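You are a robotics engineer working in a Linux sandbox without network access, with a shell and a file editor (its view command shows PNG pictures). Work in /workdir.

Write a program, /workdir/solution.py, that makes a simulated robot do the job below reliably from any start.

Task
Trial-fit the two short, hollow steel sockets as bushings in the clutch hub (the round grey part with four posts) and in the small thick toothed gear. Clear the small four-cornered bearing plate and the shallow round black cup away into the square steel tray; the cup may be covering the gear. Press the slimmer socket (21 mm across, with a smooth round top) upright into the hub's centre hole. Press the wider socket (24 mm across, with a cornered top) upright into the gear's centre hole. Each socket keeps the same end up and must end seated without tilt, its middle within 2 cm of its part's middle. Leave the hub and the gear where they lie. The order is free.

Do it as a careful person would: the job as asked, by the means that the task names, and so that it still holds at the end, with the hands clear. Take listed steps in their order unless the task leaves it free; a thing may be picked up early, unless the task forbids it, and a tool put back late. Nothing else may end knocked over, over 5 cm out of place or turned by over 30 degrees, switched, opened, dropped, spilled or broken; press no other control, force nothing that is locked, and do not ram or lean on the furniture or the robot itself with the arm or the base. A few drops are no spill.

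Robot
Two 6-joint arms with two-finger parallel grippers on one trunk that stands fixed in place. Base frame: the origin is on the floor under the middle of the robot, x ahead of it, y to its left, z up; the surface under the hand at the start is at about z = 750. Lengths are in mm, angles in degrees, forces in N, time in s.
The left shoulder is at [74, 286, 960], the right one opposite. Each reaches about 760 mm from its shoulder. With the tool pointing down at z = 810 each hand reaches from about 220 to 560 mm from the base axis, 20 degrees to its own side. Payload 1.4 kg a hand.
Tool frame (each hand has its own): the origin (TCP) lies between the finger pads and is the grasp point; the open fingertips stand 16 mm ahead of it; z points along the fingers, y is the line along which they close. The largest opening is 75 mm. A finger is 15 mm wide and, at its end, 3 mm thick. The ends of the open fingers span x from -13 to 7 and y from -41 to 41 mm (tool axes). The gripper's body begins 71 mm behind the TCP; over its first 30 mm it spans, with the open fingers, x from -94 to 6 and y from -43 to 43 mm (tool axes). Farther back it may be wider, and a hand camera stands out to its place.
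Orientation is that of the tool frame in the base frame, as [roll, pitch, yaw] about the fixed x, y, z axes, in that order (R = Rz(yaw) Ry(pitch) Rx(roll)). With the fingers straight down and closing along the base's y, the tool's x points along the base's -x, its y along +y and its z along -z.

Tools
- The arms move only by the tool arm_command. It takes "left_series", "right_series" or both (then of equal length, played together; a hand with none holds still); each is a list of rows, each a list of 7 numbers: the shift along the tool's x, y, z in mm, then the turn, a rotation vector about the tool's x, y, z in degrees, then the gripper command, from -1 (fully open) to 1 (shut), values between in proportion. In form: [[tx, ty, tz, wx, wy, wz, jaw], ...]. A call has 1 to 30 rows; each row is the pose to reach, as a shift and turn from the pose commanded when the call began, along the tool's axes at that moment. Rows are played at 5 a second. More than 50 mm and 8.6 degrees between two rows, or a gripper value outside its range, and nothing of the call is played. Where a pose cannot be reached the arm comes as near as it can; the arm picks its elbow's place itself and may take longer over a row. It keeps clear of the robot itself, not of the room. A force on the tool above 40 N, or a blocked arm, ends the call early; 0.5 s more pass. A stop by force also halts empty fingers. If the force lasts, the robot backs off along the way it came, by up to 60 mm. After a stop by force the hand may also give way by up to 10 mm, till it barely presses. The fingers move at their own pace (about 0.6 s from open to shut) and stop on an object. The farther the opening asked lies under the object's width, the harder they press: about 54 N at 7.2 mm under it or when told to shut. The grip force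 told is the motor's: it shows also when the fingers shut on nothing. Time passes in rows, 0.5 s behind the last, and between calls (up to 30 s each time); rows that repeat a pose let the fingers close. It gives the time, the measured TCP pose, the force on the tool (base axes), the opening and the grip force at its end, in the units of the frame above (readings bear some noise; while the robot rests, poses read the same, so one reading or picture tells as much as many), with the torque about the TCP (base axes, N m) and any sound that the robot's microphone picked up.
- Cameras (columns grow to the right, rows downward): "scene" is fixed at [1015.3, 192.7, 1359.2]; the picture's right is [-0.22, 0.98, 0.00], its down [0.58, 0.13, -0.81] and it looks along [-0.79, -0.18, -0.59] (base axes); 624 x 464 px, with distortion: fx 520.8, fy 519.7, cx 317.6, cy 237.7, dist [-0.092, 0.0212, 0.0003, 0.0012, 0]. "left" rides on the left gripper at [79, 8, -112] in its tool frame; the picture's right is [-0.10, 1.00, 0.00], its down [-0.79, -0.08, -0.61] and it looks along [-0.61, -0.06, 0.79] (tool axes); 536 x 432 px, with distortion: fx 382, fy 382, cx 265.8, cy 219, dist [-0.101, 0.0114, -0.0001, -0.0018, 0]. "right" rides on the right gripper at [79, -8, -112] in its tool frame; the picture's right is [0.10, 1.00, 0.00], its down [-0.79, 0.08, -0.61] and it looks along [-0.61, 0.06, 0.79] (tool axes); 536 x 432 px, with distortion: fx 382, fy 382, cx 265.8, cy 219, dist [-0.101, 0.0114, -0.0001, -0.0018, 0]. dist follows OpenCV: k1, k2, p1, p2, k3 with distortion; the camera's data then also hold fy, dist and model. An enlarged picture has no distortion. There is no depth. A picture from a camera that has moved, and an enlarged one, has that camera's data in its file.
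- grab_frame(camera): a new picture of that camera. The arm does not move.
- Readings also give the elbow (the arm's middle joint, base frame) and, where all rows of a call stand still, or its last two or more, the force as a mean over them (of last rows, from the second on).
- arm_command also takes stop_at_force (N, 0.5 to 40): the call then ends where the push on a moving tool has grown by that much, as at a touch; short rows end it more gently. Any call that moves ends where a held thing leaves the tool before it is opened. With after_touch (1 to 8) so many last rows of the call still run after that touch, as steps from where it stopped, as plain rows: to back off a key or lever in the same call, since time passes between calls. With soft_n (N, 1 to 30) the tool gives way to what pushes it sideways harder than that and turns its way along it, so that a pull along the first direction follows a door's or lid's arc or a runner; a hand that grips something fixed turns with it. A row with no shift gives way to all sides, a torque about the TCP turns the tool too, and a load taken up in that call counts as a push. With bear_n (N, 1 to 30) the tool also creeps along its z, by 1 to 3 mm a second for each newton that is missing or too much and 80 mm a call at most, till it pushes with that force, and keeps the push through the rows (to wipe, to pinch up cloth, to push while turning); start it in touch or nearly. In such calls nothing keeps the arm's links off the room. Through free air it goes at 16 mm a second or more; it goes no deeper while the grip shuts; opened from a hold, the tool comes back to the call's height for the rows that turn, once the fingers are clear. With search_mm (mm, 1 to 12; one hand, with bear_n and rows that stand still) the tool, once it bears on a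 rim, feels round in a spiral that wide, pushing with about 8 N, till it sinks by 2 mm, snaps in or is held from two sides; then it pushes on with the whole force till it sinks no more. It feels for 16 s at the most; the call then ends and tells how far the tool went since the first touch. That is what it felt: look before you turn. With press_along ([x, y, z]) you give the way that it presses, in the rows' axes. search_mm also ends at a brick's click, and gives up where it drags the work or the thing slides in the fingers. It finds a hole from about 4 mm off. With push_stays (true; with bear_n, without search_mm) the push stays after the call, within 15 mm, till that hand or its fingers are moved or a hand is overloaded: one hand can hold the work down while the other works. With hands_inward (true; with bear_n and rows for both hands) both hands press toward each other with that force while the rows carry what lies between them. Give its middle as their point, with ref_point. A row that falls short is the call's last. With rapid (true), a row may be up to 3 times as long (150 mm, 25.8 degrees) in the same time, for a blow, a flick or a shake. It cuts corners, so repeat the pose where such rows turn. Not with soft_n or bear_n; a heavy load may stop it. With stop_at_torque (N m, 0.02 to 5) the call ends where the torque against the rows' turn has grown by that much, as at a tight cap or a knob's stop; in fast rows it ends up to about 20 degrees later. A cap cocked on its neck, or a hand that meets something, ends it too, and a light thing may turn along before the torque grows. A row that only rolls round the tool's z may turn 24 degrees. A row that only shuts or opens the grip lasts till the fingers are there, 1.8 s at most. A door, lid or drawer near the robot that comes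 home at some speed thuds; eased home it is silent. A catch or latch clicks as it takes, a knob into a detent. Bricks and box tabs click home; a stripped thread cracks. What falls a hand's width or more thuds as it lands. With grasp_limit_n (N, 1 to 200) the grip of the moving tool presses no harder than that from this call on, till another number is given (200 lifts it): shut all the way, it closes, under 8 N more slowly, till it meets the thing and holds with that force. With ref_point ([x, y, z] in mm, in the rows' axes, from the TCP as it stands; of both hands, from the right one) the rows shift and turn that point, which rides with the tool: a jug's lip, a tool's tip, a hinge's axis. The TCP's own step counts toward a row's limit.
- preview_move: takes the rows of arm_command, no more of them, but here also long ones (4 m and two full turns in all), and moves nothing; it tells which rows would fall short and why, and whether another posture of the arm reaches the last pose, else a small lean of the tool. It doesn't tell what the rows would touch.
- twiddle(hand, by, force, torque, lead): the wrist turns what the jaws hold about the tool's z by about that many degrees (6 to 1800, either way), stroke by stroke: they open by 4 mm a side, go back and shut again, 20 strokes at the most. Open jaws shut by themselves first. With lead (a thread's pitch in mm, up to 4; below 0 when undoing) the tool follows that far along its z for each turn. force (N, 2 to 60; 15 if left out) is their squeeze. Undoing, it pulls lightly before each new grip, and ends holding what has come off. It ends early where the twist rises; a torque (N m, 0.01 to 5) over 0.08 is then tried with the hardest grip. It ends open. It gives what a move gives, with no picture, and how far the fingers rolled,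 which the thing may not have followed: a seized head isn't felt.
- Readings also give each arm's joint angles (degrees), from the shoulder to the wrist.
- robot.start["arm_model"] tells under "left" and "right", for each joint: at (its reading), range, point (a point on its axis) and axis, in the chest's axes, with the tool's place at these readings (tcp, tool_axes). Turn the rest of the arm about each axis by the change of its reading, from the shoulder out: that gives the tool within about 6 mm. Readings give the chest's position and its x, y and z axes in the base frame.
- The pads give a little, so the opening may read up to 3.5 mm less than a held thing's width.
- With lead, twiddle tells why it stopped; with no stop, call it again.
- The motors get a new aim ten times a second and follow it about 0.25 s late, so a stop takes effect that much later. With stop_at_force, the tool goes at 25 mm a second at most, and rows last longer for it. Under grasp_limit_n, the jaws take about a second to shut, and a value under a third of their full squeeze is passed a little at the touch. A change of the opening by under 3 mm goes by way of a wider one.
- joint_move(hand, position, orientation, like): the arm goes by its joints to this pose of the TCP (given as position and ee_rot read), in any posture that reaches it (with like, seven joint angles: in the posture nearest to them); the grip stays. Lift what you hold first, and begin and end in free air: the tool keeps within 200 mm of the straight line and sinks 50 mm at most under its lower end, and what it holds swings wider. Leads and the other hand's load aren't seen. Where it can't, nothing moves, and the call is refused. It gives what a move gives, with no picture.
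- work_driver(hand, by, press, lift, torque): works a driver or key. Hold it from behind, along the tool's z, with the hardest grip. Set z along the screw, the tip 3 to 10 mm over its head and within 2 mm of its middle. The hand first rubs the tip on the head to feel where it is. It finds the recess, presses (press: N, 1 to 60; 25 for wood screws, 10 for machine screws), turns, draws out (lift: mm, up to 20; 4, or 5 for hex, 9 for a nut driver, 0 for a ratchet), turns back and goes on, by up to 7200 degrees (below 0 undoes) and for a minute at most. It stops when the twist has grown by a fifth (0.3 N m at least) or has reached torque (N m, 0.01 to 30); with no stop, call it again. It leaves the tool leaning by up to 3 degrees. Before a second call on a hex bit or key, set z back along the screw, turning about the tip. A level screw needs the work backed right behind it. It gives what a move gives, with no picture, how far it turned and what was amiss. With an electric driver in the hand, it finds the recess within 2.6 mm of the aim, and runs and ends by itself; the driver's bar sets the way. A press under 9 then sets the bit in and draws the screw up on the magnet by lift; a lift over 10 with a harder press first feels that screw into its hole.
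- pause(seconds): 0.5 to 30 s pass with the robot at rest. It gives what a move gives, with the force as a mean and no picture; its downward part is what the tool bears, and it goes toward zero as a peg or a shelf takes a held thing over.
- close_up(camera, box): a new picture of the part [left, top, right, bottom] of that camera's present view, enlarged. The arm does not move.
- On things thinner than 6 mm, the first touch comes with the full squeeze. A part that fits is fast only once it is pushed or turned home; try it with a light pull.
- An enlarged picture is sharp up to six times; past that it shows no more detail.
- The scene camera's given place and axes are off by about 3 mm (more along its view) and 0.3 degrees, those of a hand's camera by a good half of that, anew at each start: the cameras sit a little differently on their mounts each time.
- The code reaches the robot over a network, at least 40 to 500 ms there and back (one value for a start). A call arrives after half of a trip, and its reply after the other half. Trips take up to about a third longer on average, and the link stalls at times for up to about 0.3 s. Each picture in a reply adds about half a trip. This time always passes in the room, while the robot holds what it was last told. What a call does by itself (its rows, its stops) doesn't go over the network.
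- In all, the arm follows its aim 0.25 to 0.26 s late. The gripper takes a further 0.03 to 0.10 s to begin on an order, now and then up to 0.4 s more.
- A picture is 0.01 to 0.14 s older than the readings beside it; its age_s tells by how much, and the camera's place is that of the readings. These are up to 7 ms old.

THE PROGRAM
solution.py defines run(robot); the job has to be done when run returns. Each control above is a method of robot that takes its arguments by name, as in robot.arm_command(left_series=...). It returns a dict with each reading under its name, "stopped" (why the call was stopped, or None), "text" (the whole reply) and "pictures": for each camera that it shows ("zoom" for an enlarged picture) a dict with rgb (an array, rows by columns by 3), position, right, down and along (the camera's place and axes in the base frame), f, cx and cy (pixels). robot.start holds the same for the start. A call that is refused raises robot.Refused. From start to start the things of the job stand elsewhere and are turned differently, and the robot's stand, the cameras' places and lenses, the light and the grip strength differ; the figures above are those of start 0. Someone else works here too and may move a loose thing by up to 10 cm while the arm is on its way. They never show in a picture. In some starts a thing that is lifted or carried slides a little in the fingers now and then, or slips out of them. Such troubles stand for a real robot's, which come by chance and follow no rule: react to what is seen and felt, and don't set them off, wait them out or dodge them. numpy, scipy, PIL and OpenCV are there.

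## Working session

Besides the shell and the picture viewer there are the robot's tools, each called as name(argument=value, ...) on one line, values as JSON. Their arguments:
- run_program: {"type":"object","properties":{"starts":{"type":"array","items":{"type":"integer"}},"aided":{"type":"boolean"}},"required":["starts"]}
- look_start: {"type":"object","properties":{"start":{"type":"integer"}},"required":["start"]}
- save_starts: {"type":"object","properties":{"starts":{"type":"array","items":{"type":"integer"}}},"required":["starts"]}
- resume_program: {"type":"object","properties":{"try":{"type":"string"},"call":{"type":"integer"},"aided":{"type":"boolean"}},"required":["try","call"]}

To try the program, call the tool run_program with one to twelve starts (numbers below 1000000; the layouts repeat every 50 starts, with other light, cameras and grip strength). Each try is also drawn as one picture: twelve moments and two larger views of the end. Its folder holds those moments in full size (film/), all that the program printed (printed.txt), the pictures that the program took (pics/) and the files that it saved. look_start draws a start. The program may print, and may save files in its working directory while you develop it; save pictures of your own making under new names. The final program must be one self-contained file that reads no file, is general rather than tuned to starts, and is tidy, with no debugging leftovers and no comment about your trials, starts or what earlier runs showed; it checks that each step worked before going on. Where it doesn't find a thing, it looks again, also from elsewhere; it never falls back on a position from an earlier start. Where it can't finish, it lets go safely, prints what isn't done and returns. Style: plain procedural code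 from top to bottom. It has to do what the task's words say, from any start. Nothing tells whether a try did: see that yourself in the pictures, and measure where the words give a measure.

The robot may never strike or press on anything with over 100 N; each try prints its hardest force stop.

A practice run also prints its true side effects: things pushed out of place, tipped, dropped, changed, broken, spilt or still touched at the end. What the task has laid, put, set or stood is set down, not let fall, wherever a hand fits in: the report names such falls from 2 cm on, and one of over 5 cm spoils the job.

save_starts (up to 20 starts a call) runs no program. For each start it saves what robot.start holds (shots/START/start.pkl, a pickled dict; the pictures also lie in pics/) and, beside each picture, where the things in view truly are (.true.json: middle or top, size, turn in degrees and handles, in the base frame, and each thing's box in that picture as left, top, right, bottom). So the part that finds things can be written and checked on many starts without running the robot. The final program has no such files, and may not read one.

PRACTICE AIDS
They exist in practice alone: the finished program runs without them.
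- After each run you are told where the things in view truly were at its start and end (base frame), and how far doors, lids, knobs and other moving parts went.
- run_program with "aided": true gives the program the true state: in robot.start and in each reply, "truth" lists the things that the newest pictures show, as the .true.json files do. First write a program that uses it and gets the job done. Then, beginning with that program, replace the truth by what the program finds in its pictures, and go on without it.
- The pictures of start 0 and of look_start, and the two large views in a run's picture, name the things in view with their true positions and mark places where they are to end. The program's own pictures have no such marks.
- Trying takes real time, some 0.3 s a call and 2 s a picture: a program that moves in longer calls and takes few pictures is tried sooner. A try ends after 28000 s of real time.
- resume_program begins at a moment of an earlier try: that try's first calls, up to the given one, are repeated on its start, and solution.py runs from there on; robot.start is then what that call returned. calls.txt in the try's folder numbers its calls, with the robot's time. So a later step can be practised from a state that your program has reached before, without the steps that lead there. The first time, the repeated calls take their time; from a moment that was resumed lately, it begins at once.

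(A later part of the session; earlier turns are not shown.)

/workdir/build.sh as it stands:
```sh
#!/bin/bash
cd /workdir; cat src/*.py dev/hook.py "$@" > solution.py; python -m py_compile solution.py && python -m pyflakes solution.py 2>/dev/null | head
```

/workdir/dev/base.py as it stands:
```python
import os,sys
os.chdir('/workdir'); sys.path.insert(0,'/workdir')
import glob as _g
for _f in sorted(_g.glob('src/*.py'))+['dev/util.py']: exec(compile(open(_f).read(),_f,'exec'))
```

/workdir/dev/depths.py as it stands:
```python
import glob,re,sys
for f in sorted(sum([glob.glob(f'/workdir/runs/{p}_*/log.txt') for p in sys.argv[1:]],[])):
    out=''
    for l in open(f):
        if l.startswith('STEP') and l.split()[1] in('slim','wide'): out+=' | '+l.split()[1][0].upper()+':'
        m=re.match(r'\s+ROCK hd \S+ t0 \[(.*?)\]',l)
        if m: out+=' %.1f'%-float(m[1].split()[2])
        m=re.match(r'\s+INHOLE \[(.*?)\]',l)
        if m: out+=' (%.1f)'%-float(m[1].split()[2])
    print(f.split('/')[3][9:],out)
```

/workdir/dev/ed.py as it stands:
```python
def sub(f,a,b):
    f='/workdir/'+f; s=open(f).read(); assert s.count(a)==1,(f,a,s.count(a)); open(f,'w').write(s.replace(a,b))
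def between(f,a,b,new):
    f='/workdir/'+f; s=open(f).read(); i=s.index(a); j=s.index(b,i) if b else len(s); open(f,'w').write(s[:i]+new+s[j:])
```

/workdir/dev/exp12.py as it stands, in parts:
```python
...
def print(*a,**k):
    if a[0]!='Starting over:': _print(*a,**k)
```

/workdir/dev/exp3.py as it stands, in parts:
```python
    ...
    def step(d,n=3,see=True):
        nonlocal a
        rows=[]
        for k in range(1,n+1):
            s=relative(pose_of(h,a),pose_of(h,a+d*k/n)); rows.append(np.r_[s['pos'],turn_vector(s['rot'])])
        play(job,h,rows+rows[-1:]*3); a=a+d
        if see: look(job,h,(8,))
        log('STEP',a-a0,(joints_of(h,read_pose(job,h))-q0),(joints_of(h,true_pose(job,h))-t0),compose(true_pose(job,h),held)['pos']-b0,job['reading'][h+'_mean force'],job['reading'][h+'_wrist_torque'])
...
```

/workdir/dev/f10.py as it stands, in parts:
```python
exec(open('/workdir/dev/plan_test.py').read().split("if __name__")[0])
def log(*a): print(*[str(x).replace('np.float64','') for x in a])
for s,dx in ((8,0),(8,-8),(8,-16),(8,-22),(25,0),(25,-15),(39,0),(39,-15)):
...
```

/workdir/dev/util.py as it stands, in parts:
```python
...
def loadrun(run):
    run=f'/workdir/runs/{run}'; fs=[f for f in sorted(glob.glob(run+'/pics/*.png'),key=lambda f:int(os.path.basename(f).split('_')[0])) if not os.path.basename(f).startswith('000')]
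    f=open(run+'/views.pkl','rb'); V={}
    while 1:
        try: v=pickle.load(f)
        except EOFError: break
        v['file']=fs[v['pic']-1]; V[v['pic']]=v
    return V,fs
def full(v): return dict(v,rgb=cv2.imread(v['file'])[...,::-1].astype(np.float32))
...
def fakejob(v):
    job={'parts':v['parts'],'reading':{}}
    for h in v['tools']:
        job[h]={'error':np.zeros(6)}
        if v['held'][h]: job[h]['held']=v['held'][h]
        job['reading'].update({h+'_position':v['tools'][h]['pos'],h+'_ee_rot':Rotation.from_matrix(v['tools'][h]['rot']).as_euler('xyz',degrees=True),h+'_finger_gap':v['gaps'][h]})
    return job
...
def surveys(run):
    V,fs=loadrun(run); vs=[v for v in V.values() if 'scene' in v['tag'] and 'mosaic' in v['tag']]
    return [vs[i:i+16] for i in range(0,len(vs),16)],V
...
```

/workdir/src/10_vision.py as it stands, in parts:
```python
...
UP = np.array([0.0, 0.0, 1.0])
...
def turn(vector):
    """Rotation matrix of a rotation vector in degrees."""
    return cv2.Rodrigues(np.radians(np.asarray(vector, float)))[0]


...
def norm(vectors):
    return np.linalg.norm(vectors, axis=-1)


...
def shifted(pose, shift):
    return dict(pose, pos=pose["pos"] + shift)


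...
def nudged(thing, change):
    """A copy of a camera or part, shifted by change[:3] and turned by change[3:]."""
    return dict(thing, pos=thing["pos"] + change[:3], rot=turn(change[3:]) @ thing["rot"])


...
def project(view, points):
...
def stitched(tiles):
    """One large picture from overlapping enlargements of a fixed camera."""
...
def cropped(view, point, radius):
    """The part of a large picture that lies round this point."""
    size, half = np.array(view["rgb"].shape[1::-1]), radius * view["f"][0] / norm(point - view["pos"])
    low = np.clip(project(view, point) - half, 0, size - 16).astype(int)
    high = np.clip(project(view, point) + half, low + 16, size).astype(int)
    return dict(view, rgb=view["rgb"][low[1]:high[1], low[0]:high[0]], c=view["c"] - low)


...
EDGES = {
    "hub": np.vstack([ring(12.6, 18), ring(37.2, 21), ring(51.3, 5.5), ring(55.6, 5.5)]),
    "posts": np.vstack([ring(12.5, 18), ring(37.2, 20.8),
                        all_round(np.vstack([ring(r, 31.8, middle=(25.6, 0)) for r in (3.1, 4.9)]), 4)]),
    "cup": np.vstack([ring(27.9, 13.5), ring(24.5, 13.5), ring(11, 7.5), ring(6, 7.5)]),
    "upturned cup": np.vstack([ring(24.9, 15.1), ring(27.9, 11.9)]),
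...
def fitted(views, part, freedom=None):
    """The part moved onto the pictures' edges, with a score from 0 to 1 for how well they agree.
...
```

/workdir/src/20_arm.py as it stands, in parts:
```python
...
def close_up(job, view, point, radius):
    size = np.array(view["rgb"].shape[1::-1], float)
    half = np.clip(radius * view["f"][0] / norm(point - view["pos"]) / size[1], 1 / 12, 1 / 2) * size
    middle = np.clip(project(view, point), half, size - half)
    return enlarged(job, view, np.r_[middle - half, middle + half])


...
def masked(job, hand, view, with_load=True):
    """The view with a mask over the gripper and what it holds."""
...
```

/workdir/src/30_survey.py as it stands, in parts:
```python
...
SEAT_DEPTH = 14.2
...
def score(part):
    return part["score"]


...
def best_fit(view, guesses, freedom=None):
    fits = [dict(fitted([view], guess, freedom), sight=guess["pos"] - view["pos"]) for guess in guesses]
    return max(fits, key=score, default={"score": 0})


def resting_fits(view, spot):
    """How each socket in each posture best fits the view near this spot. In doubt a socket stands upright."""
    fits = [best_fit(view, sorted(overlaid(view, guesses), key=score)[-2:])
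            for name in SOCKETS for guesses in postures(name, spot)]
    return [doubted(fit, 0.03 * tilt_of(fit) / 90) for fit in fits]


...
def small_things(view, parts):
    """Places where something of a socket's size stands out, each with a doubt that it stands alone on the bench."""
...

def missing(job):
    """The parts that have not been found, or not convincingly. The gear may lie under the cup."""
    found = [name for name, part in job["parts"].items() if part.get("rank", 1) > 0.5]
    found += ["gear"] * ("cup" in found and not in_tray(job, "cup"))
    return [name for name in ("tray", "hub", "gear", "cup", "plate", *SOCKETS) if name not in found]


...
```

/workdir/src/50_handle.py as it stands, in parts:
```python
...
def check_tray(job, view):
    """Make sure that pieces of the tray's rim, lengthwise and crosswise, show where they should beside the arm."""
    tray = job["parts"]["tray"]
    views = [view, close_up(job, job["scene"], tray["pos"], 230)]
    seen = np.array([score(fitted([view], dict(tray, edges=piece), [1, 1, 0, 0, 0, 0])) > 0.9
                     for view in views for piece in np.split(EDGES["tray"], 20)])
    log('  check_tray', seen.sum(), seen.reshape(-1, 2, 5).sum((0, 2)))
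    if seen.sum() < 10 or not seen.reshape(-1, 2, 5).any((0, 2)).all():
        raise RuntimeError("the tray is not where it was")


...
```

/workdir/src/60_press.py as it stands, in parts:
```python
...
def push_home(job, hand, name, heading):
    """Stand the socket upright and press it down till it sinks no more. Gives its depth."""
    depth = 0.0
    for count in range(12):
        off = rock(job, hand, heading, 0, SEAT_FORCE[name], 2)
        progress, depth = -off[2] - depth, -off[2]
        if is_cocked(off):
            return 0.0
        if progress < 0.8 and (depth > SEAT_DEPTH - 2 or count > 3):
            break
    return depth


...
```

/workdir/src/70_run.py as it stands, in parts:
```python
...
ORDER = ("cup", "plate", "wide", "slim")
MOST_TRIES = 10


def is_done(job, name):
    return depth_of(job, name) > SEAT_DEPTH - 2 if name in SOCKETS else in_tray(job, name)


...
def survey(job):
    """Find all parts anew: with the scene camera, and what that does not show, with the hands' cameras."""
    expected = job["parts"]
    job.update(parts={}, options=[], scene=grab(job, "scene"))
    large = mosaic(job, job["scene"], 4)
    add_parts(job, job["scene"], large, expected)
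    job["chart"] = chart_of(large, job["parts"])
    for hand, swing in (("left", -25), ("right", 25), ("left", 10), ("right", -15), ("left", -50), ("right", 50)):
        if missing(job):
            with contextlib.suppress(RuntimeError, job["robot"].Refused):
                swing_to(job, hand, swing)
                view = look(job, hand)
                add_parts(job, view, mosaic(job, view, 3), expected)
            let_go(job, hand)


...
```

View /workdir/v/a.png

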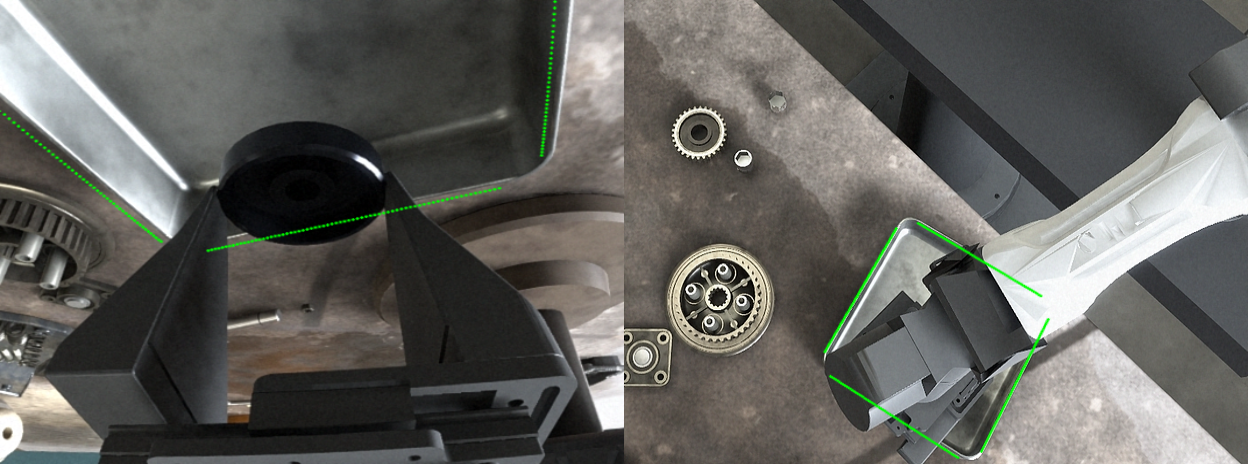

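```bash
cd /workdir && cat > /tmp/e.py <<'E'
exec(open('/workdir/dev/ed.py').read())
f='src/50_handle.py'
between(f,'    views = [view, close_up(job, job["scene"], tray',"    log('  check_tray'",'''    near = best_fit(view, [shifted(tray, [x, y, 0]) for x in range(-6, 7, 3) for y in range(-6, 7, 3)])
    sights = [(view, near), (close_up(job, job["scene"], tray["pos"], 230), tray)]
    seen = np.array([score(fitted([picture], dict(rim, edges=piece), [1, 1, 0, 0, 0, 0])) > 0.9
                     for picture, rim in sights for piece in np.split(EDGES["tray"], 20)])
''')
sub('src/60_press.py','if progress < 0.8 and (depth','if progress < (0.8 if depth > SEAT_DEPTH else 0.25) and (depth')
sub('src/70_run.py','> SEAT_DEPTH - 2 if','> SEAT_DEPTH - 1 if')
E
python /tmp/e.py
cat > /tmp/b.py <<'E'
exec(open('/workdir/dev/base.py').read())
import glob
rng=np.random.default_rng(0)
R=[]
def log(*a): R.append((a[1],a[2].min()))
def ok(job,hv):
    try: check_tray(job,hv); return True
    except RuntimeError: return False
G=[];B=[]
for run in sorted(glob.glob('runs/04[0-3]_*')):
    run=os.path.basename(run); V,fs=loadrun(run)
    for p,v in V.items():
        if 'check_tray' in v['tag']:
            h=V[p-1]; job=fakejob(h); hv=masked(job,h['tag'].split()[1],full(h)); z=full(v); close_up=lambda *a:z; job['scene']=0
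            tray=v['parts']['tray']; ok(job,hv); G.append(R[-1])
            d=turn([0,0,rng.uniform(0,360)])@[rng.uniform(30,100),0,0]
            job['parts']['tray']=nudged(tray,np.r_[d,0,0,rng.uniform(-10,10)]); ok(job,hv); B.append(R[-1])
print(np.array(sorted(G)[:10]).T,np.array(sorted(B)[-10:]).T,len(G),sep='\n')
E
python /tmp/b.py
```

```text
[[12 14 15 15 15 15 16 16 16 16]
 [ 4  4  2  3  5  7  3  4  4  4]]
[[4 4 5 5 5 6 6 6 8 9]
 [1 2 0 0 2 0 0 1 0 1]]
65
```

```bash
cd /workdir && cat > dev/slips.py <<'E'
import glob,re,sys
for f in sorted(glob.glob('/workdir/runs/0[2-9]*/log.txt')):
    L=open(f).read().split('\n'); step=''; seq=[]
    if any('test drop' in l for l in L): continue
    for i,l in enumerate(L):
        if l.startswith('STEP'): step=l.split()[1]; seq.append(step[0])
        if l.startswith('TROUBLE'): seq.append('!' if 'held thing left' in l else '~' if 'askew' in l else '?')
    s=''.join(seq)
    if '!' in s or '~' in s:
        try: p=open(f.replace('log.txt','printed.txt')).read()
        except: p=''
        print(f.split('/')[3],s,'OK' if 'All done' in p else 'FAIL',end=' ;  ')
E
python dev/slips.py; ./build.sh
```

```text
028_start18 cp!pw?ws FAIL ;  028_start20 cp!pws! FAIL ;  029_start16 c!cws OK ;  030_start34 cp!pwwws OK ;  030_start36 cp!pws OK ;  039_start139 cpp!pw?ws OK ;  039_start50 cp?p!pws OK ;  039_start55 c!cpw?w?w?w?w?w?w?s FAIL ;  039_start56 cpws~s OK ;  040_start62 c!cp?pw~ws OK ;  041_start64 c!cpws OK ;  
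```

run_program(starts=[78,79,80,81,82,83,84,85,86,87])

```text
start 78: the program ran to its end; ended at 557 s after 348 calls; force stops 0; side effects: none; picture: runs/044_start78/film.png
truly, at the start (base frame, mm): clutch lifter plate middle [650.0, 19.0, 756.0], turned -90.0 degrees; steel soaking tray middle [417.0, 263.0, 770.0], turned 122.0 degrees; socket middle [428.0, 82.0, 764.0], turned 139.0 degrees; clutch hub middle [560.0, 30.0, 766.0], turned -90.0 degrees; oil spinner cup middle [460.0, -110.0, 772.0], turned -90.0 degrees; socket middle [432.0, -171.0, 764.0], turned 139.0 degrees; primary drive gear middle [460.0, -110.0, 757.0], turned -90.0 degrees; wire brush middle [365.0, -470.0, 770.0], turned 88.0 degrees; low round stool middle [665.0, 353.0, 833.0], turned -90.0 degrees; used clutch spring middle [688.0, -107.0, 762.0], turned -123.0 degrees; used clutch spring middle [698.0, -91.0, 762.0], turned -123.0 degrees; small nut middle [704.0, 193.0, 752.0], turned -80.0 degrees; blue plastic scraper middle [474.0, -444.0, 761.0], turned 85.0 degrees; used clutch spring middle [708.0, -75.0, 762.0], turned -123.0 degrees
truly, at the end (base frame, mm): clutch lifter plate middle [404.0, 214.0, 760.0], turned -92.0 degrees; steel soaking tray middle [417.0, 263.0, 770.0], turned 122.0 degrees; socket middle [559.0, 29.0, 768.0], turned 139.0 degrees; clutch hub middle [559.0, 29.0, 766.0], turned -86.0 degrees; oil spinner cup middle [447.0, 282.0, 761.0], turned -32.0 degrees; socket middle [462.0, -111.0, 765.0], turned 124.0 degrees; primary drive gear middle [462.0, -111.0, 757.0], turned -92.0 degrees; wire brush middle [365.0, -470.0, 770.0], turned 88.0 degrees; oily grey rag middle [390.0, -750.0, 758.0], its own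 corners [[451.0, -673.0, 751.0], [486.0, -762.0, 751.0], [361.0, -856.0, 751.0], [301.0, -739.0, 749.0]], 72% lying open; blue plastic scraper middle [474.0, -444.0, 761.0], turned 85.0 degrees
Starting over: the slim socket is not as it was thought to be
All done.
real 968 s, cpu 169, calls 348, pics 228

start 79: the program ran to its end; ended at 2228 s after 1005 calls; force stops 0; side effects: none; picture: runs/044_start79/film.png
truly, at the start (base frame, mm): clutch lifter plate middle [650.0, -31.0, 756.0], turned -90.0 degrees; steel soaking tray middle [427.0, 250.0, 770.0], turned -79.0 degrees; socket middle [319.0, 21.0, 764.0], turned 13.0 degrees; clutch hub middle [560.0, -20.0, 766.0], turned -90.0 degrees; oil spinner cup middle [460.0, -160.0, 772.0], turned -90.0 degrees; socket middle [378.0, -179.0, 764.0], turned 30.0 degrees; primary drive gear middle [460.0, -160.0, 757.0], turned -90.0 degrees; wire brush middle [365.0, -520.0, 770.0], turned 88.0 degrees; low round stool middle [666.0, 303.0, 833.0], turned -90.0 degrees
truly, at the end (base frame, mm): clutch lifter plate middle [398.0, 207.0, 760.0], turned -23.0 degrees; steel soaking tray middle [427.0, 250.0, 770.0], turned -79.0 degrees; socket middle [558.0, -23.0, 768.0], turned -45.0 degrees; clutch hub middle [558.0, -23.0, 766.0], turned -90.0 degrees; oil spinner cup middle [463.0, 257.0, 761.0], turned -45.0 degrees; socket middle [461.0, -160.0, 765.0], turned 3.0 degrees; primary drive gear middle [461.0, -159.0, 757.0], turned -94.0 degrees; wire brush middle [365.0, -520.0, 770.0], turned 88.0 degrees; blue plastic scraper middle [474.0, -494.0, 761.0], turned 85.0 degrees; oily grey rag middle [390.0, -800.0, 758.0], its own corners [[451.0, -723.0, 751.0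], [485.0, -812.0, 751.0], [361.0, -906.0, 751.0], [301.0, -789.0, 749.0]], 72% lying open
Starting over: the left arm was stopped: stopped in row 1 (left hand): the held thing left the tool; the commanded pose is now the measured one
Starting over: the right arm was stopped: stopped in row 7 (right hand): the held thing left the tool; the commanded pose is now the measured one
All done.
real 3293 s, cpu 811, calls 1005, pics 749

start 80: the program ran to its end; ended at 567 s after 354 calls; force stops 0; side effects: none; picture: runs/044_start80/film.png
truly, at the start (base frame, mm): clutch lifter plate middle [650.0, 19.0, 756.0], turned -90.0 degrees; steel soaking tray middle [401.0, 214.0, 770.0], turned -169.0 degrees; socket middle [453.0, -51.0, 764.0], turned -7.0 degrees; clutch hub middle [560.0, 30.0, 766.0], turned -90.0 degrees; oil spinner cup middle [460.0, -110.0, 772.0], turned -90.0 degrees; socket middle [453.0, -257.0, 764.0], turned 160.0 degrees; primary drive gear middle [460.0, -110.0, 757.0], turned -90.0 degrees; wire brush middle [365.0, -470.0, 770.0], turned 88.0 degrees; blue plastic scraper middle [474.0, -444.0, 761.0], turned 85.0 degrees
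truly, at the end (base frame, mm): clutch lifter plate middle [370.0, 173.0, 760.0], turned -57.0 degrees; steel soaking tray middle [401.0, 214.0, 770.0], turned -169.0 degrees; socket middle [562.0, 28.0, 768.0], turned 45.0 degrees; clutch hub middle [562.0, 28.0, 766.0], turned -90.0 degrees; oil spinner cup middle [435.0, 223.0, 761.0], turned -56.0 degrees; socket middle [462.0, -109.0, 765.0], turned -176.0 degrees; primary drive gear middle [462.0, -109.0, 757.0], turned -94.0 degrees; wire brush middle [365.0, -470.0, 770.0], turned 88.0 degrees; oily grey rag middle [390.0, -750.0, 758.0], its own corners [[451.0, -673.0, 751.0], [485.0, -762.0, 751.0], [361.0, -856.0, 751.0], [301.0, -739.0, 749.0]], 72% lying open; blue plastic scraper middle [474.0, -444.0, 761.0], turned 85.0 degrees
All done.
real 924 s, cpu 151, calls 354, pics 216

start 81: the program ran to its end; ended at 698 s after 403 calls; force stops 0; side effects: none; picture: runs/044_start81/film.png
truly, at the start (base frame, mm): clutch lifter plate middle [593.0, 43.0, 756.0], turned -174.0 degrees; steel soaking tray middle [358.0, 240.0, 770.0], turned -9.0 degrees; socket middle [300.0, 56.0, 764.0], turned 148.0 degrees; clutch hub middle [451.0, 32.0, 766.0], turned -176.0 degrees; oil spinner cup middle [410.0, -110.0, 772.0], turned -90.0 degrees; socket middle [282.0, -307.0, 764.0], turned -163.0 degrees; primary drive gear middle [410.0, -110.0, 757.0], turned -90.0 degrees; low round stool middle [616.0, 353.0, 833.0], turned -90.0 degrees; small nut middle [654.0, 193.0, 752.0], turned -80.0 degrees; wire brush middle [315.0, -470.0, 770.0], turned 88.0 degrees; used clutch spring middle [648.0, -91.0, 762.0], turned -123.0 degrees; used clutch spring middle [638.0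, -107.0, 762.0], turned -123.0 degrees; socket extension bar middle [694.0, 52.0, 763.0], turned -90.0 degrees; used clutch spring middle [658.0, -75.0, 762.0], turned -123.0 degrees
truly, at the end (base frame, mm): clutch lifter plate middle [318.0, 210.0, 760.0], turned -128.0 degrees; steel soaking tray middle [358.0, 240.0, 770.0], turned -9.0 degrees; socket middle [452.0, 30.0, 768.0], turned 139.0 degrees; clutch hub middle [452.0, 30.0, 766.0], turned -176.0 degrees; oil spinner cup middle [392.0, 235.0, 761.0], turned -52.0 degrees; socket middle [412.0, -109.0, 765.0], turned -173.0 degrees; primary drive gear middle [412.0, -108.0, 757.0], turned -91.0 degrees; wire brush middle [315.0, -470.0, 770.0], turned 88.0 degrees; oily grey rag middle [340.0, -750.0, 758.0], its own corners [[401.0, -673.0, 751.0], [435.0, -762.0, 751.0], [311.0, -856.0, 751.0], [251.0, -739.0, 749.0]], 72% lying open; blue plastic scraper middle [424.0, -444.0, 761.0], turned 85.0 degrees
All done.
real 1165 s, cpu 177, calls 403, pics 258

start 82: the program ran to its end; ended at 593 s after 392 calls; force stops 0; side effects: none; picture: runs/044_start82/film.png
truly, at the start (base frame, mm): clutch lifter plate middle [600.0, 19.0, 756.0], turned -90.0 degrees; steel soaking tray middle [405.0, 201.0, 770.0], turned -88.0 degrees; socket middle [276.0, 104.0, 764.0], turned -155.0 degrees; clutch hub middle [510.0, 30.0, 766.0], turned -90.0 degrees; oil spinner cup middle [410.0, -110.0, 772.0], turned -90.0 degrees; socket middle [511.0, -144.0, 764.0], turned -25.0 degrees; primary drive gear middle [410.0, -110.0, 757.0], turned -90.0 degrees; used clutch spring middle [638.0, -107.0, 762.0], turned -123.0 degrees; used clutch spring middle [648.0, -91.0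, 762.0], turned -123.0 degrees; wire brush middle [315.0, -470.0, 770.0], turned 88.0 degrees; used clutch spring middle [658.0, -75.0, 762.0], turned -123.0 degrees; low round stool middle [616.0, 353.0, 833.0], turned -90.0 degrees; used clutch spring middle [690.0, -77.0, 770.0], turned -90.0 degrees; blue plastic scraper middle [424.0, -444.0, 761.0], turned 85.0 degrees; small nut middle [654.0, 193.0, 752.0], turned -80.0 degrees; black side panel middle [703.0, -149.0, 762.0], turned -90.0 degrees
truly, at the end (base frame, mm): clutch lifter plate middle [367.0, 238.0, 760.0], turned -46.0 degrees; steel soaking tray middle [405.0, 201.0, 770.0], turned -88.0 degrees; socket middle [511.0, 32.0, 768.0], turned 134.0 degrees; clutch hub middle [511.0, 32.0, 766.0], turned -91.0 degrees; oil spinner cup middle [439.0, 204.0, 761.0], turned -55.0 degrees; socket middle [411.0, -110.0, 765.0], turned -48.0 degrees; primary drive gear middle [411.0, -110.0, 757.0], turned -89.0 degrees; wire brush middle [315.0, -470.0, 770.0], turned 88.0 degrees; oily grey rag middle [340.0, -750.0, 758.0], its own corners [[401.0, -673.0, 751.0], [435.0, -762.0, 751.0], [311.0, -856.0, 751.0], [251.0, -739.0, 749.0]], 72% lying open; blue plastic scraper middle [424.0, -444.0, 761.0], turned 85.0 degrees
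Starting over: the plate is not where it was thought to be
All done.
real 1060 s, cpu 193, calls 392, pics 248

start 83: the program ran to its end; ended at 578 s after 324 calls; force stops 0; side effects: none; picture: runs/044_start83/film.png
truly, at the start (base frame, mm): clutch lifter plate middle [600.0, 69.0, 756.0], turned -90.0 degrees; steel soaking tray middle [402.0, 264.0, 770.0], turned -95.0 degrees; socket middle [372.0, 36.0, 764.0], turned 46.0 degrees; clutch hub middle [467.0, 59.0, 766.0], turned -3.0 degrees; oil spinner cup middle [410.0, -60.0, 772.0], turned -90.0 degrees; socket middle [445.0, -117.0, 764.0], turned -153.0 degrees; primary drive gear middle [410.0, -60.0, 757.0], turned -90.0 degrees; low round stool middle [616.0, 403.0, 833.0], turned -90.0 degrees; small nut middle [654.0, 243.0, 752.0], turned -80.0 degrees; wire brush middle [315.0, -420.0, 770.0], turned 88.0 degrees; used clutch spring middle [638.0, -57.0, 762.0], turned -123.0 degrees; used clutch spring middle [648.0, -41.0, 762.0], turned -123.0 degrees; used clutch spring middle [658.0, -25.0, 762.0], turned -123.0 degrees
truly, at the end (base frame, mm): clutch lifter plate middle [368.0, 305.0, 760.0], turned -69.0 degrees; steel soaking tray middle [402.0, 264.0, 770.0], turned -95.0 degrees; socket middle [468.0, 59.0, 768.0], turned 88.0 degrees; clutch hub middle [468.0, 59.0, 766.0], turned -2.0 degrees; oil spinner cup middle [440.0, 261.0, 761.0], turned -50.0 degrees; socket middle [412.0, -60.0, 765.0], turned -166.0 degrees; primary drive gear middle [411.0, -60.0, 757.0], turned -91.0 degrees; oily grey rag middle [340.0, -700.0, 758.0], its own corners [[401.0, -623.0, 751.0], [435.0, -712.0, 751.0], [311.0, -806.0, 751.0], [251.0, -689.0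, 749.0]], 72% lying open; wire brush middle [315.0, -420.0, 770.0], turned 88.0 degrees; blue plastic scraper middle [424.0, -394.0, 761.0], turned 85.0 degrees; long cover bolt middle [335.0, -890.0, 758.0], turned 166.0 degrees; long cover bolt middle [321.0, -890.0, 758.0], turned -7.0 degrees; long cover bolt middle [356.0, -890.0, 758.0], turned 166.0 degrees
All done.
real 941 s, cpu 145, calls 324, pics 206

start 84: the program ran to its end; ended at 503 s after 333 calls; force stops 0; side effects: none; picture: runs/044_start84/film.png
truly, at the start (base frame, mm): clutch lifter plate middle [650.0, -31.0, 756.0], turned -90.0 degrees; steel soaking tray middle [430.0, 230.0, 770.0], turned 154.0 degrees; socket middle [357.0, -32.0, 764.0], turned -38.0 degrees; clutch hub middle [466.0, -43.0, 766.0], turned -96.0 degrees; oil spinner cup middle [460.0, -160.0, 772.0], turned -90.0 degrees; socket middle [423.0, -268.0, 764.0], turned -2.0 degrees; primary drive gear middle [460.0, -160.0, 757.0], turned -90.0 degrees; wire brush middle [365.0, -520.0, 770.0], turned 88.0 degrees
truly, at the end (base frame, mm): clutch lifter plate middle [398.0, 249.0, 760.0], turned -53.0 degrees; steel soaking tray middle [430.0, 230.0, 770.0], turned 154.0 degrees; socket middle [466.0, -43.0, 768.0], turned -51.0 degrees; clutch hub middle [466.0, -43.0, 766.0], turned -96.0 degrees; oil spinner cup middle [461.0, 215.0, 761.0], turned -53.0 degrees; socket middle [464.0, -159.0, 765.0], turned 19.0 degrees; primary drive gear middle [463.0, -159.0, 757.0], turned -84.0 degrees; wire brush middle [365.0, -520.0, 770.0], turned 88.0 degrees; oily grey rag middle [390.0, -800.0, 758.0], its own corners [[451.0, -723.0, 751.0], [485.0, -812.0, 751.0], [361.0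, -906.0, 751.0], [301.0, -789.0, 749.0]], 72% lying open; blue plastic scraper middle [474.0, -494.0, 761.0], turned 85.0 degrees
All done.
real 910 s, cpu 155, calls 333, pics 207

start 85: the program ran to its end; ended at 500 s after 316 calls; force stops 0; side effects: none; picture: runs/044_start85/film.png
truly, at the start (base frame, mm): clutch lifter plate middle [650.0, 69.0, 756.0], turned -90.0 degrees; steel soaking tray middle [417.0, 294.0, 770.0], turned -16.0 degrees; socket middle [360.0, 148.0, 764.0], turned 79.0 degrees; clutch hub middle [456.0, 85.0, 766.0], turned -17.0 degrees; oil spinner cup middle [460.0, -60.0, 772.0], turned -90.0 degrees; socket middle [482.0, -253.0, 764.0], turned 104.0 degrees; primary drive gear middle [460.0, -60.0, 757.0], turned -90.0 degrees; wire brush middle [365.0, -420.0, 770.0], turned 88.0 degrees
truly, at the end (base frame, mm): clutch lifter plate middle [390.0, 338.0, 760.0], turned -80.0 degrees; steel soaking tray middle [417.0, 294.0, 770.0], turned -16.0 degrees; socket middle [457.0, 83.0, 768.0], turned 73.0 degrees; clutch hub middle [457.0, 83.0, 766.0], turned -17.0 degrees; oil spinner cup middle [450.0, 285.0, 761.0], turned -51.0 degrees; socket middle [461.0, -60.0, 765.0], turned 131.0 degrees; primary drive gear middle [461.0, -60.0, 757.0], turned -93.0 degrees; wire brush middle [365.0, -420.0, 770.0], turned 88.0 degrees; oily grey rag middle [390.0, -700.0, 758.0], its own corners [[451.0, -623.0, 751.0], [486.0, -712.0, 751.0], [361.0, -806.0, 751.0], [301.0, -689.0, 749.0]], 72% lying open; blue plastic scraper middle [474.0, -394.0, 761.0], turned 85.0 degrees
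All done.
real 836 s, cpu 152, calls 316, pics 205

start 86: the program ran to its end; ended at 533 s after 313 calls; force stops 0; side effects: none; picture: runs/044_start86/film.png
truly, at the start (base frame, mm): clutch lifter plate middle [650.0, -31.0, 756.0], turned -90.0 degrees; steel soaking tray middle [435.0, 156.0, 770.0], turned -77.0 degrees; socket middle [343.0, -50.0, 764.0], turned -83.0 degrees; clutch hub middle [453.0, -32.0, 766.0], turned -175.0 degrees; oil spinner cup middle [460.0, -160.0, 772.0], turned -90.0 degrees; socket middle [395.0, -117.0, 764.0], turned -88.0 degrees; primary drive gear middle [460.0, -160.0, 757.0], turned -90.0 degrees; low round stool middle [666.0, 303.0, 833.0], turned -90.0 degrees; small nut middle [704.0, 143.0, 752.0], turned -80.0 degrees
truly, at the end (base frame, mm): clutch lifter plate middle [470.0, 165.0, 760.0], turned -94.0 degrees; steel soaking tray middle [435.0, 156.0, 770.0], turned -77.0 degrees; socket middle [454.0, -31.0, 768.0], turned -83.0 degrees; clutch hub middle [454.0, -31.0, 766.0], turned -173.0 degrees; oil spinner cup middle [399.0, 147.0, 761.0], turned -86.0 degrees; socket middle [461.0, -161.0, 765.0], turned -121.0 degrees; primary drive gear middle [461.0, -161.0, 757.0], turned -89.0 degrees; wire brush middle [365.0, -520.0, 770.0], turned 88.0 degrees; blue plastic scraper middle [474.0, -494.0, 761.0], turned 85.0 degrees; oily grey rag middle [390.0, -800.0, 758.0], its own corners [[451.0, -723.0, 751.0], [485.0, -812.0, 751.0], [361.0, -906.0, 751.0], [301.0, -789.0, 749.0]], 72% lying open
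All done.
real 877 s, cpu 152, calls 313, pics 203

start 87: the program ran to its end; ended at 628 s after 382 calls; force stops 0; side effects: none; picture: runs/044_start87/film.png
truly, at the start (base frame, mm): clutch lifter plate middle [600.0, -31.0, 756.0], turned -90.0 degrees; steel soaking tray middle [389.0, 240.0, 770.0], turned -2.0 degrees; socket middle [368.0, 91.0, 764.0], turned -11.0 degrees; clutch hub middle [484.0, 51.0, 766.0], turned 12.0 degrees; oil spinner cup middle [410.0, -160.0, 772.0], turned -90.0 degrees; socket middle [306.0, -318.0, 764.0], turned -102.0 degrees; primary drive gear middle [410.0, -160.0, 757.0], turned -90.0 degrees; low round stool middle [616.0, 303.0, 833.0], turned -90.0 degrees; wire brush middle [315.0, -520.0, 770.0], turned 88.0 degrees; used clutch spring middle [638.0, -157.0, 762.0], turned -123.0 degrees; small nut middle [654.0, 143.0, 752.0], turned -80.0 degrees; used clutch spring middle [648.0, -141.0, 762.0], turned -123.0 degrees; used clutch spring middle [658.0, -125.0, 762.0], turned -123.0 degrees; blue plastic scraper middle [424.0, -494.0, 761.0], turned 85.0 degrees; used clutch spring middle [690.0, -127.0, 770.0], turned -90.0 degrees
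truly, at the end (base frame, mm): clutch lifter plate middle [354.0, 207.0, 760.0], turned -26.0 degrees; steel soaking tray middle [389.0, 240.0, 770.0], turned -2.0 degrees; socket middle [484.0, 50.0, 768.0], turned -33.0 degrees; clutch hub middle [484.0, 50.0, 766.0], turned 12.0 degrees; oil spinner cup middle [425.0, 240.0, 761.0], turned -46.0 degrees; socket middle [411.0, -160.0, 765.0], turned -110.0 degrees; primary drive gear middle [411.0, -161.0, 757.0], turned -91.0 degrees; wire brush middle [315.0, -520.0, 770.0], turned 88.0 degrees; blue plastic scraper middle [424.0, -494.0, 761.0], turned 85.0 degrees; oily grey rag middle [340.0, -800.0, 758.0], its own corners [[401.0, -723.0, 751.0], [435.0, -812.0, 751.0], [311.0, -906.0, 751.0], [251.0, -789.0, 749.0]], 72% lying open
All done.
real 1053 s, cpu 156, calls 382, pics 233
```

```bash
cd /workdir; python dev/depths.py 044; grep -E "^STEP|TROUBLE|options|plan |sighted (slim|wide)" runs/044_start79/log.txt | sed 's/np.float64//g; s/array//g; s/\(\.[0-9][0-9]\)[0-9]*/\1/g; s/[](),[]//g; s/  */ /g' | cut -c1-100 | uniq | head -70
```

```text
78  | W: (8.9) 14.0 14.1 (14.3) | S: | S: (7.8) 12.4 13.6 14.3 (14.3)
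79  | W: (11.9) 12.1 12.1 12.1 12.1 12.1 (13.9) | S: (5.6) 8.3 12.5 12.6 (13.0) | S: (13.1) (13.0) 14.8 15.4 (14.5)
80  | W: (7.8) 13.2 13.2 (13.9) | S: (5.3) 8.3 12.5 14.1 14.5 (14.4)
81  | W: (6.8) 12.5 12.7 (13.2) | W: (13.0) (13.6) 13.7 13.7 (13.7) | S: (9.5) 14.2 14.4 (14.1)
82  | W: (10.9) 14.5 14.5 (14.3) | S: (8.5) 14.4 14.8 (14.5)
83  | W: (9.5) 13.7 13.8 (13.9) | S: (5.3) 12.9 14.5 14.8 (14.2)
84  | W: (12.2) 13.4 13.4 (13.5) | S: (4.4) 12.6 14.3 14.8 (14.3)
85  | W: (14.3) 14.5 14.6 (14.2) | S: (5.4) 12.9 14.1 14.4 (14.7)
86  | W: (11.3) 14.3 14.3 (13.9) | S: (7.2) 13.2 14.6 14.9 (14.4)
87  | W: (14.0) 14.2 14.2 (14.2) | S: (7.7) 14.5 14.9 (14.3)
 options scene 0.48 'wide' 379. -178. 0 0.64 'slim' 321. 22. 0
 options left 0.48 'wide' 379. -178. 0 0.64 'slim' 321. 22. 0
 options right 0.48 'wide' 379. -178. 0 0.65 'slim' 321. 23. 0
 options left 0.48 'wide' 379. -178. 0 0.65 'slim' 321. 23. 0
 options right 0.48 'wide' 379. -178. 0 0.65 'slim' 321. 23. 0
 options left 0.48 'wide' 379. -178. 0 0.65 'slim' 321. 23. 0
 options right 0.48 'wide' 379. -178. 0 0.65 'slim' 321. 23. 0
STEP cup
 plan cup 0.96 'left' -48.8 36
TROUBLE the left arm was stopped: stopped in row 1 left hand: the held thing left the tool; the comm
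 options scene 0.46 'wide' 379. -178. 0 0.64 'slim' 321. 22. 0
 options left 0.46 'wide' 379. -178. 0 0.64 'slim' 321. 22. 0
 options right 0.46 'wide' 379. -178. 0 0.64 'slim' 321. 22. 0
 options left 0.46 'wide' 379. -178. 0 0.64 'slim' 321. 22. 0
 options right 0.46 'wide' 379. -178. 0 0.64 'slim' 321. 22. 0
 options left 0.46 'wide' 379. -178. 0 0.64 'slim' 321. 22. 0
 options right 0.46 'wide' 379. -178. 0 0.64 'slim' 321. 22. 0
STEP cup
 plan cup 0.96 'left' -48.7 36
 options scene 0.42 'wide' 462. -159. 0 0.67 'slim' 320. 22. 0
 options left 0.42 'wide' 462. -159. 0 0.67 'slim' 320. 22. 0
 options right 0.43 'wide' 380. -178. 0 0.67 'slim' 320. 22. 0
 options left 0.43 'wide' 380. -178. 0 0.67 'slim' 320. 22. 0
 options right 0.43 'wide' 380. -178. 0 0.67 'slim' 320. 22. 0
 options left 0.43 'wide' 380. -178. 0 0.67 'slim' 320. 22. 0
 options right 0.43 'wide' 380. -178. 0 0.67 'slim' 320. 22. 0
STEP plate
 plan plate 2.40 'right' 24.5 45
 plan plate 2.39 'right' 24.5 45
TROUBLE the right arm was stopped: stopped in row 7 right hand: the held thing left the tool; the co
 options scene 0.48 'wide' 379. -178. 0 0.64 'slim' 321. 22. 0
 options left 0.48 'wide' 379. -178. 0 0.64 'slim' 321. 22. 0
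 options right 0.48 'wide' 379. -178. 0 0.64 'slim' 321. 22. 0
 options left 0.48 'wide' 379. -178. 0 0.64 'slim' 321. 22. 0
 options right 0.48 'wide' 379. -178. 0 0.64 'slim' 321. 22. 0
 options left 0.48 'wide' 379. -178. 0 0.64 'slim' 321. 22. 0
 options right 0.48 'wide' 379. -178. 0 0.64 'slim' 321. 22. 0
STEP plate
 plan plate 2.42 'right' 24.7 45
 plan plate 2.40 'right' 24.7 45
 options scene 0.46 'wide' 379. -178. 0 0.64 'slim' 320. 22. 0
 options left 0.46 'wide' 379. -178. 0 0.64 'slim' 320. 22. 0
 options right 0.46 'wide' 379. -178. 0 0.64 'slim' 320. 22. 0
 options left 0.46 'wide' 379. -178. 0 0.64 'slim' 320. 22. 0
 options right 0.46 'wide' 379. -178. 0 0.64 'slim' 320. 22. 0
 options left 0.46 'wide' 379. -178. 0 0.64 'slim' 320. 22. 0
 options right 0.46 'wide' 379. -178. 0 0.64 'slim' 320. 22. 0
STEP wide
 plan wide 0.01 'right' 29.6 12
 sighted wide wide 379.9 -177.7 750. 0.4 0.4 0. 0.74 yaw 29.5
 sighted wide wide 379.8 -177.7 750. -0.1 -0. 0. 0.9 yaw 29.7
 options scene 1.2 'wide' 463. -158. 0 0.65 'slim' 321. 22. 0
STEP slim
 plan slim 0.63 'right' 71.3 36
 sighted slim slim 320.6 22.8 750. 0.1 0.4 0. 0.84 yaw 13.1
 sighted slim slim 320.8 22.8 750. 0.1 0. 0. 1.01 yaw 12.8
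 options scene 1.2 'wide' 463. -158. 0 1.2 'slim' 559. -21. 0
STEP slim
 plan slim 0.55 'right' 15.8 33
 plan slim 0.56 'right' 15.8 33
 options scene 1.2 'wide' 463. -158. 0 1.2 'slim' 560. -21. 0
```

```bash
cd /workdir && cat dev/g3.py; cat > /tmp/b.py <<'E'
exec(open('/workdir/dev/base.py').read())
S,V=surveys('044_start79')
parts=dict(V[S[0][-1]['pic']+1]['parts'])
P=np.array([379,-178,750.])
hv=[v for v in V.values() if 'mosaic' in v['tag'] and 'scene' not in v['tag']]
ims=[]
for tiles in [S[0]]+[hv[i:i+9] for i in range(0,45,9)]:
    large=stitched([full(v) for v in tiles])
    st=small_things(large,parts)
    m=[(p,d) for p,d in st if norm(p-P)<15]
    print(tiles[0]['tag'][:11],len(st),[(p,round(d,2),[round(score(f),2) for f in resting_fits(cropped(large,p,55),p)]) for p,d in m])
    im=np.ascontiguousarray(large['rgb'][...,::-1].clip(0,255).astype(np.uint8)); cv2.circle(im,tuple(project(large,P+14*UP).astype(int)),70,(0,255,0),3)
    ims.append(cv2.resize(im,(420,320)))
cv2.imwrite('v/a.png',np.vstack([np.hstack(ims[:3]),np.hstack(ims[3:])]))
E
python /tmp/b.py
```

```text
exec(open('/workdir/dev/base.py').read())
s=open('src/30_survey.py').read(); s=s[s.index('def small_things'):s.index('def state_of')]
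exec(s.replace('for _, (i, j)','for val, (i, j)').replace('680), 30, 30)','680), 100, 30)').replace('/ 300))','/ 300, val))'))
R={}
for r in sorted(glob.glob('runs/0[23]*')):
    if os.path.exists(r+'/views.pkl') and 'TRUE' in open(r+'/log.txt').read(3000) and int(r[5:8])>=21: R[int(r.split('start')[1])]=os.path.basename(r)
out={}
for k in sorted(R)[int(sys.argv[1])::2]:
    try:
        S,V=surveys(R[k]); large=stitched([full(v) for v in S[0]])
        v=[V[j] for j in sorted(V) if j>S[0][-1]['pic'] and V[j]['tag'].startswith('look')][0]; v['truth']=S[0][-1]['truth']
        P={n:p for n,p in v['parts'].items() if n not in SOCKETS}; T=small_things(large,P)
        out[k]=(R[k],T,{n:true_in_scene(v,n) for n in SOCKETS if n in v['truth']},P)
    except Exception as e: print(k,repr(e))
pickle.dump(out,open('/tmp/g3_%s.pkl'%sys.argv[1],'wb'))
zoom scene  24 [(array([ 379.7, -176.9,  750. ], dtype=float32), np.float64(0.24), [0.64, 0.27, 0.49, 0.61, 0.31, 0.52])]
zoom left m 23 [(array([ 381.8, -183.9,  750. ], dtype=float32), np.float64(0.38), [0.57, 0.42, 0.36, 0.52, 0.39, 0.42])]
zoom right  24 [(array([ 379.7, -179. ,  750. ], dtype=float32), np.float64(0.28), [0.65, 0.32, 0.38, 0.55, 0.32, 0.41])]
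zoom left m 26 []
zoom right  24 [(array([ 372. , -187.4,  750. ], dtype=float32), np.float64(0.27), [0.54, 0.31, 0.31, 0.39, 0.28, 0.34])]
zoom left m 24 [(array([ 383.2, -182.5,  750. ], dtype=float32), np.float64(0.43), [0.6, 0.46, 0.35, 0.52, 0.45, 0.44])]
```

View /workdir/v/a.png

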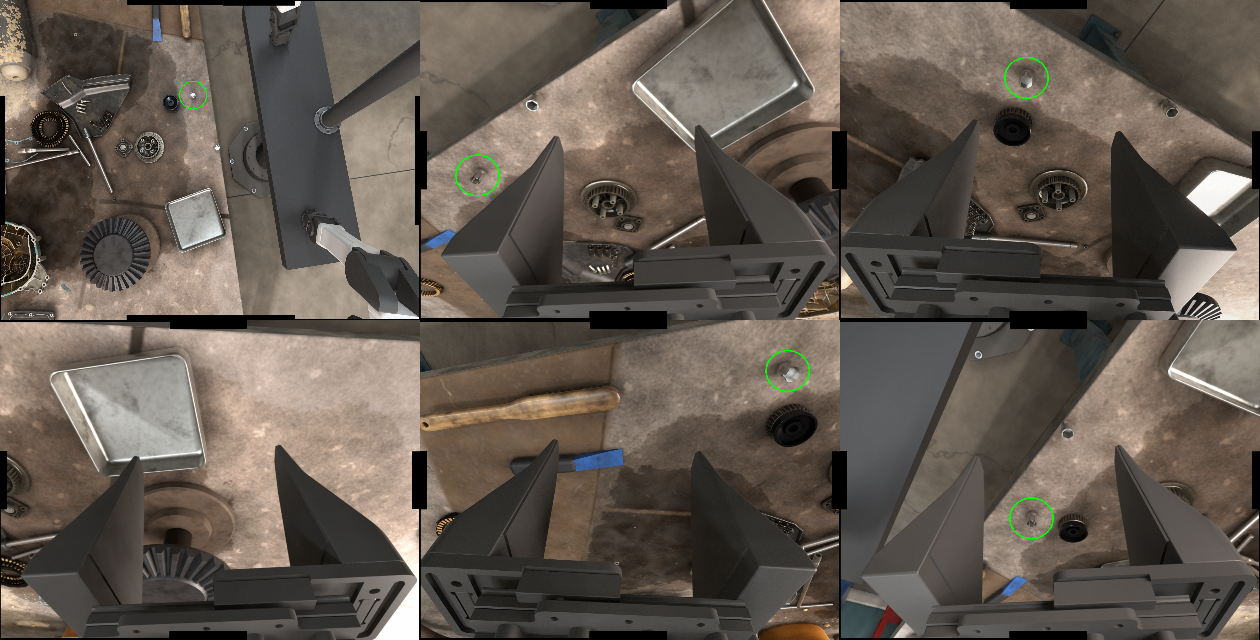

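```bash
cd /workdir && for r in runs/04[0134]_*; do grep -m1 "options scene" $r/log.txt | grep -oE "float64\([0-9.]*" | sed 's/float64(//' | tr '\n' '/'; echo -n " "; done; echo; cat > /tmp/e.py <<'E'
exec(open('/workdir/dev/ed.py').read())
between('src/30_survey.py','def missing(','    found += ["gear"]','''def missing(job, expected):
    """The parts that have not been found, or at a new place and not convincingly. The gear may lie under the cup."""
    found = [name for name, part in job["parts"].items()
             if part.get("rank", 1) > 0.5 or name in expected and norm(part["pos"] - expected[name]["pos"]) < 3]
''')
sub('src/70_run.py','if missing(job):','if missing(job, expected):')
sub('src/70_run.py','> SEAT_DEPTH - 1 if','> LEAST_DEPTH[name] if')
sub('src/70_run.py','MOST_TRIES = 10\n','MOST_TRIES = 10\nLEAST_DEPTH = {"wide": 12.7, "slim": 13.3}\n')
E
python /tmp/e.py; ./build.sh
```

```text
0.75/0.73/ 0.8/0.74/ 0.7/0.74/ 0.57/0.76/ 0.8/0.78/ 0.74/0.77/ 0.78/0.75/ 0.58/0.61/ 0.8/0.79/ 0.68/0.71/ 0.65/0.79/ 0.77/0.79/ 0.68/0.76/ 0.64/0.73/ 0.68/0.78/ 0.69/0.8/ 0.74/0.69/ 0.69/0.8/ 0.78/0.71/ 0.67/0.8/ 0.73/0.76/ 0.69/0.76/ 0.73/0.64/ 0.61/0.69/ 0.63/0.7/ 0.48/0.64/ 0.74/0.75/ 0.71/0.79/ 0.81/0.72/ 0.75/0.78/ 0.7/0.73/ 0.82/0.75/ 0.73/0.72/ 0.74/0.8/ 
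```

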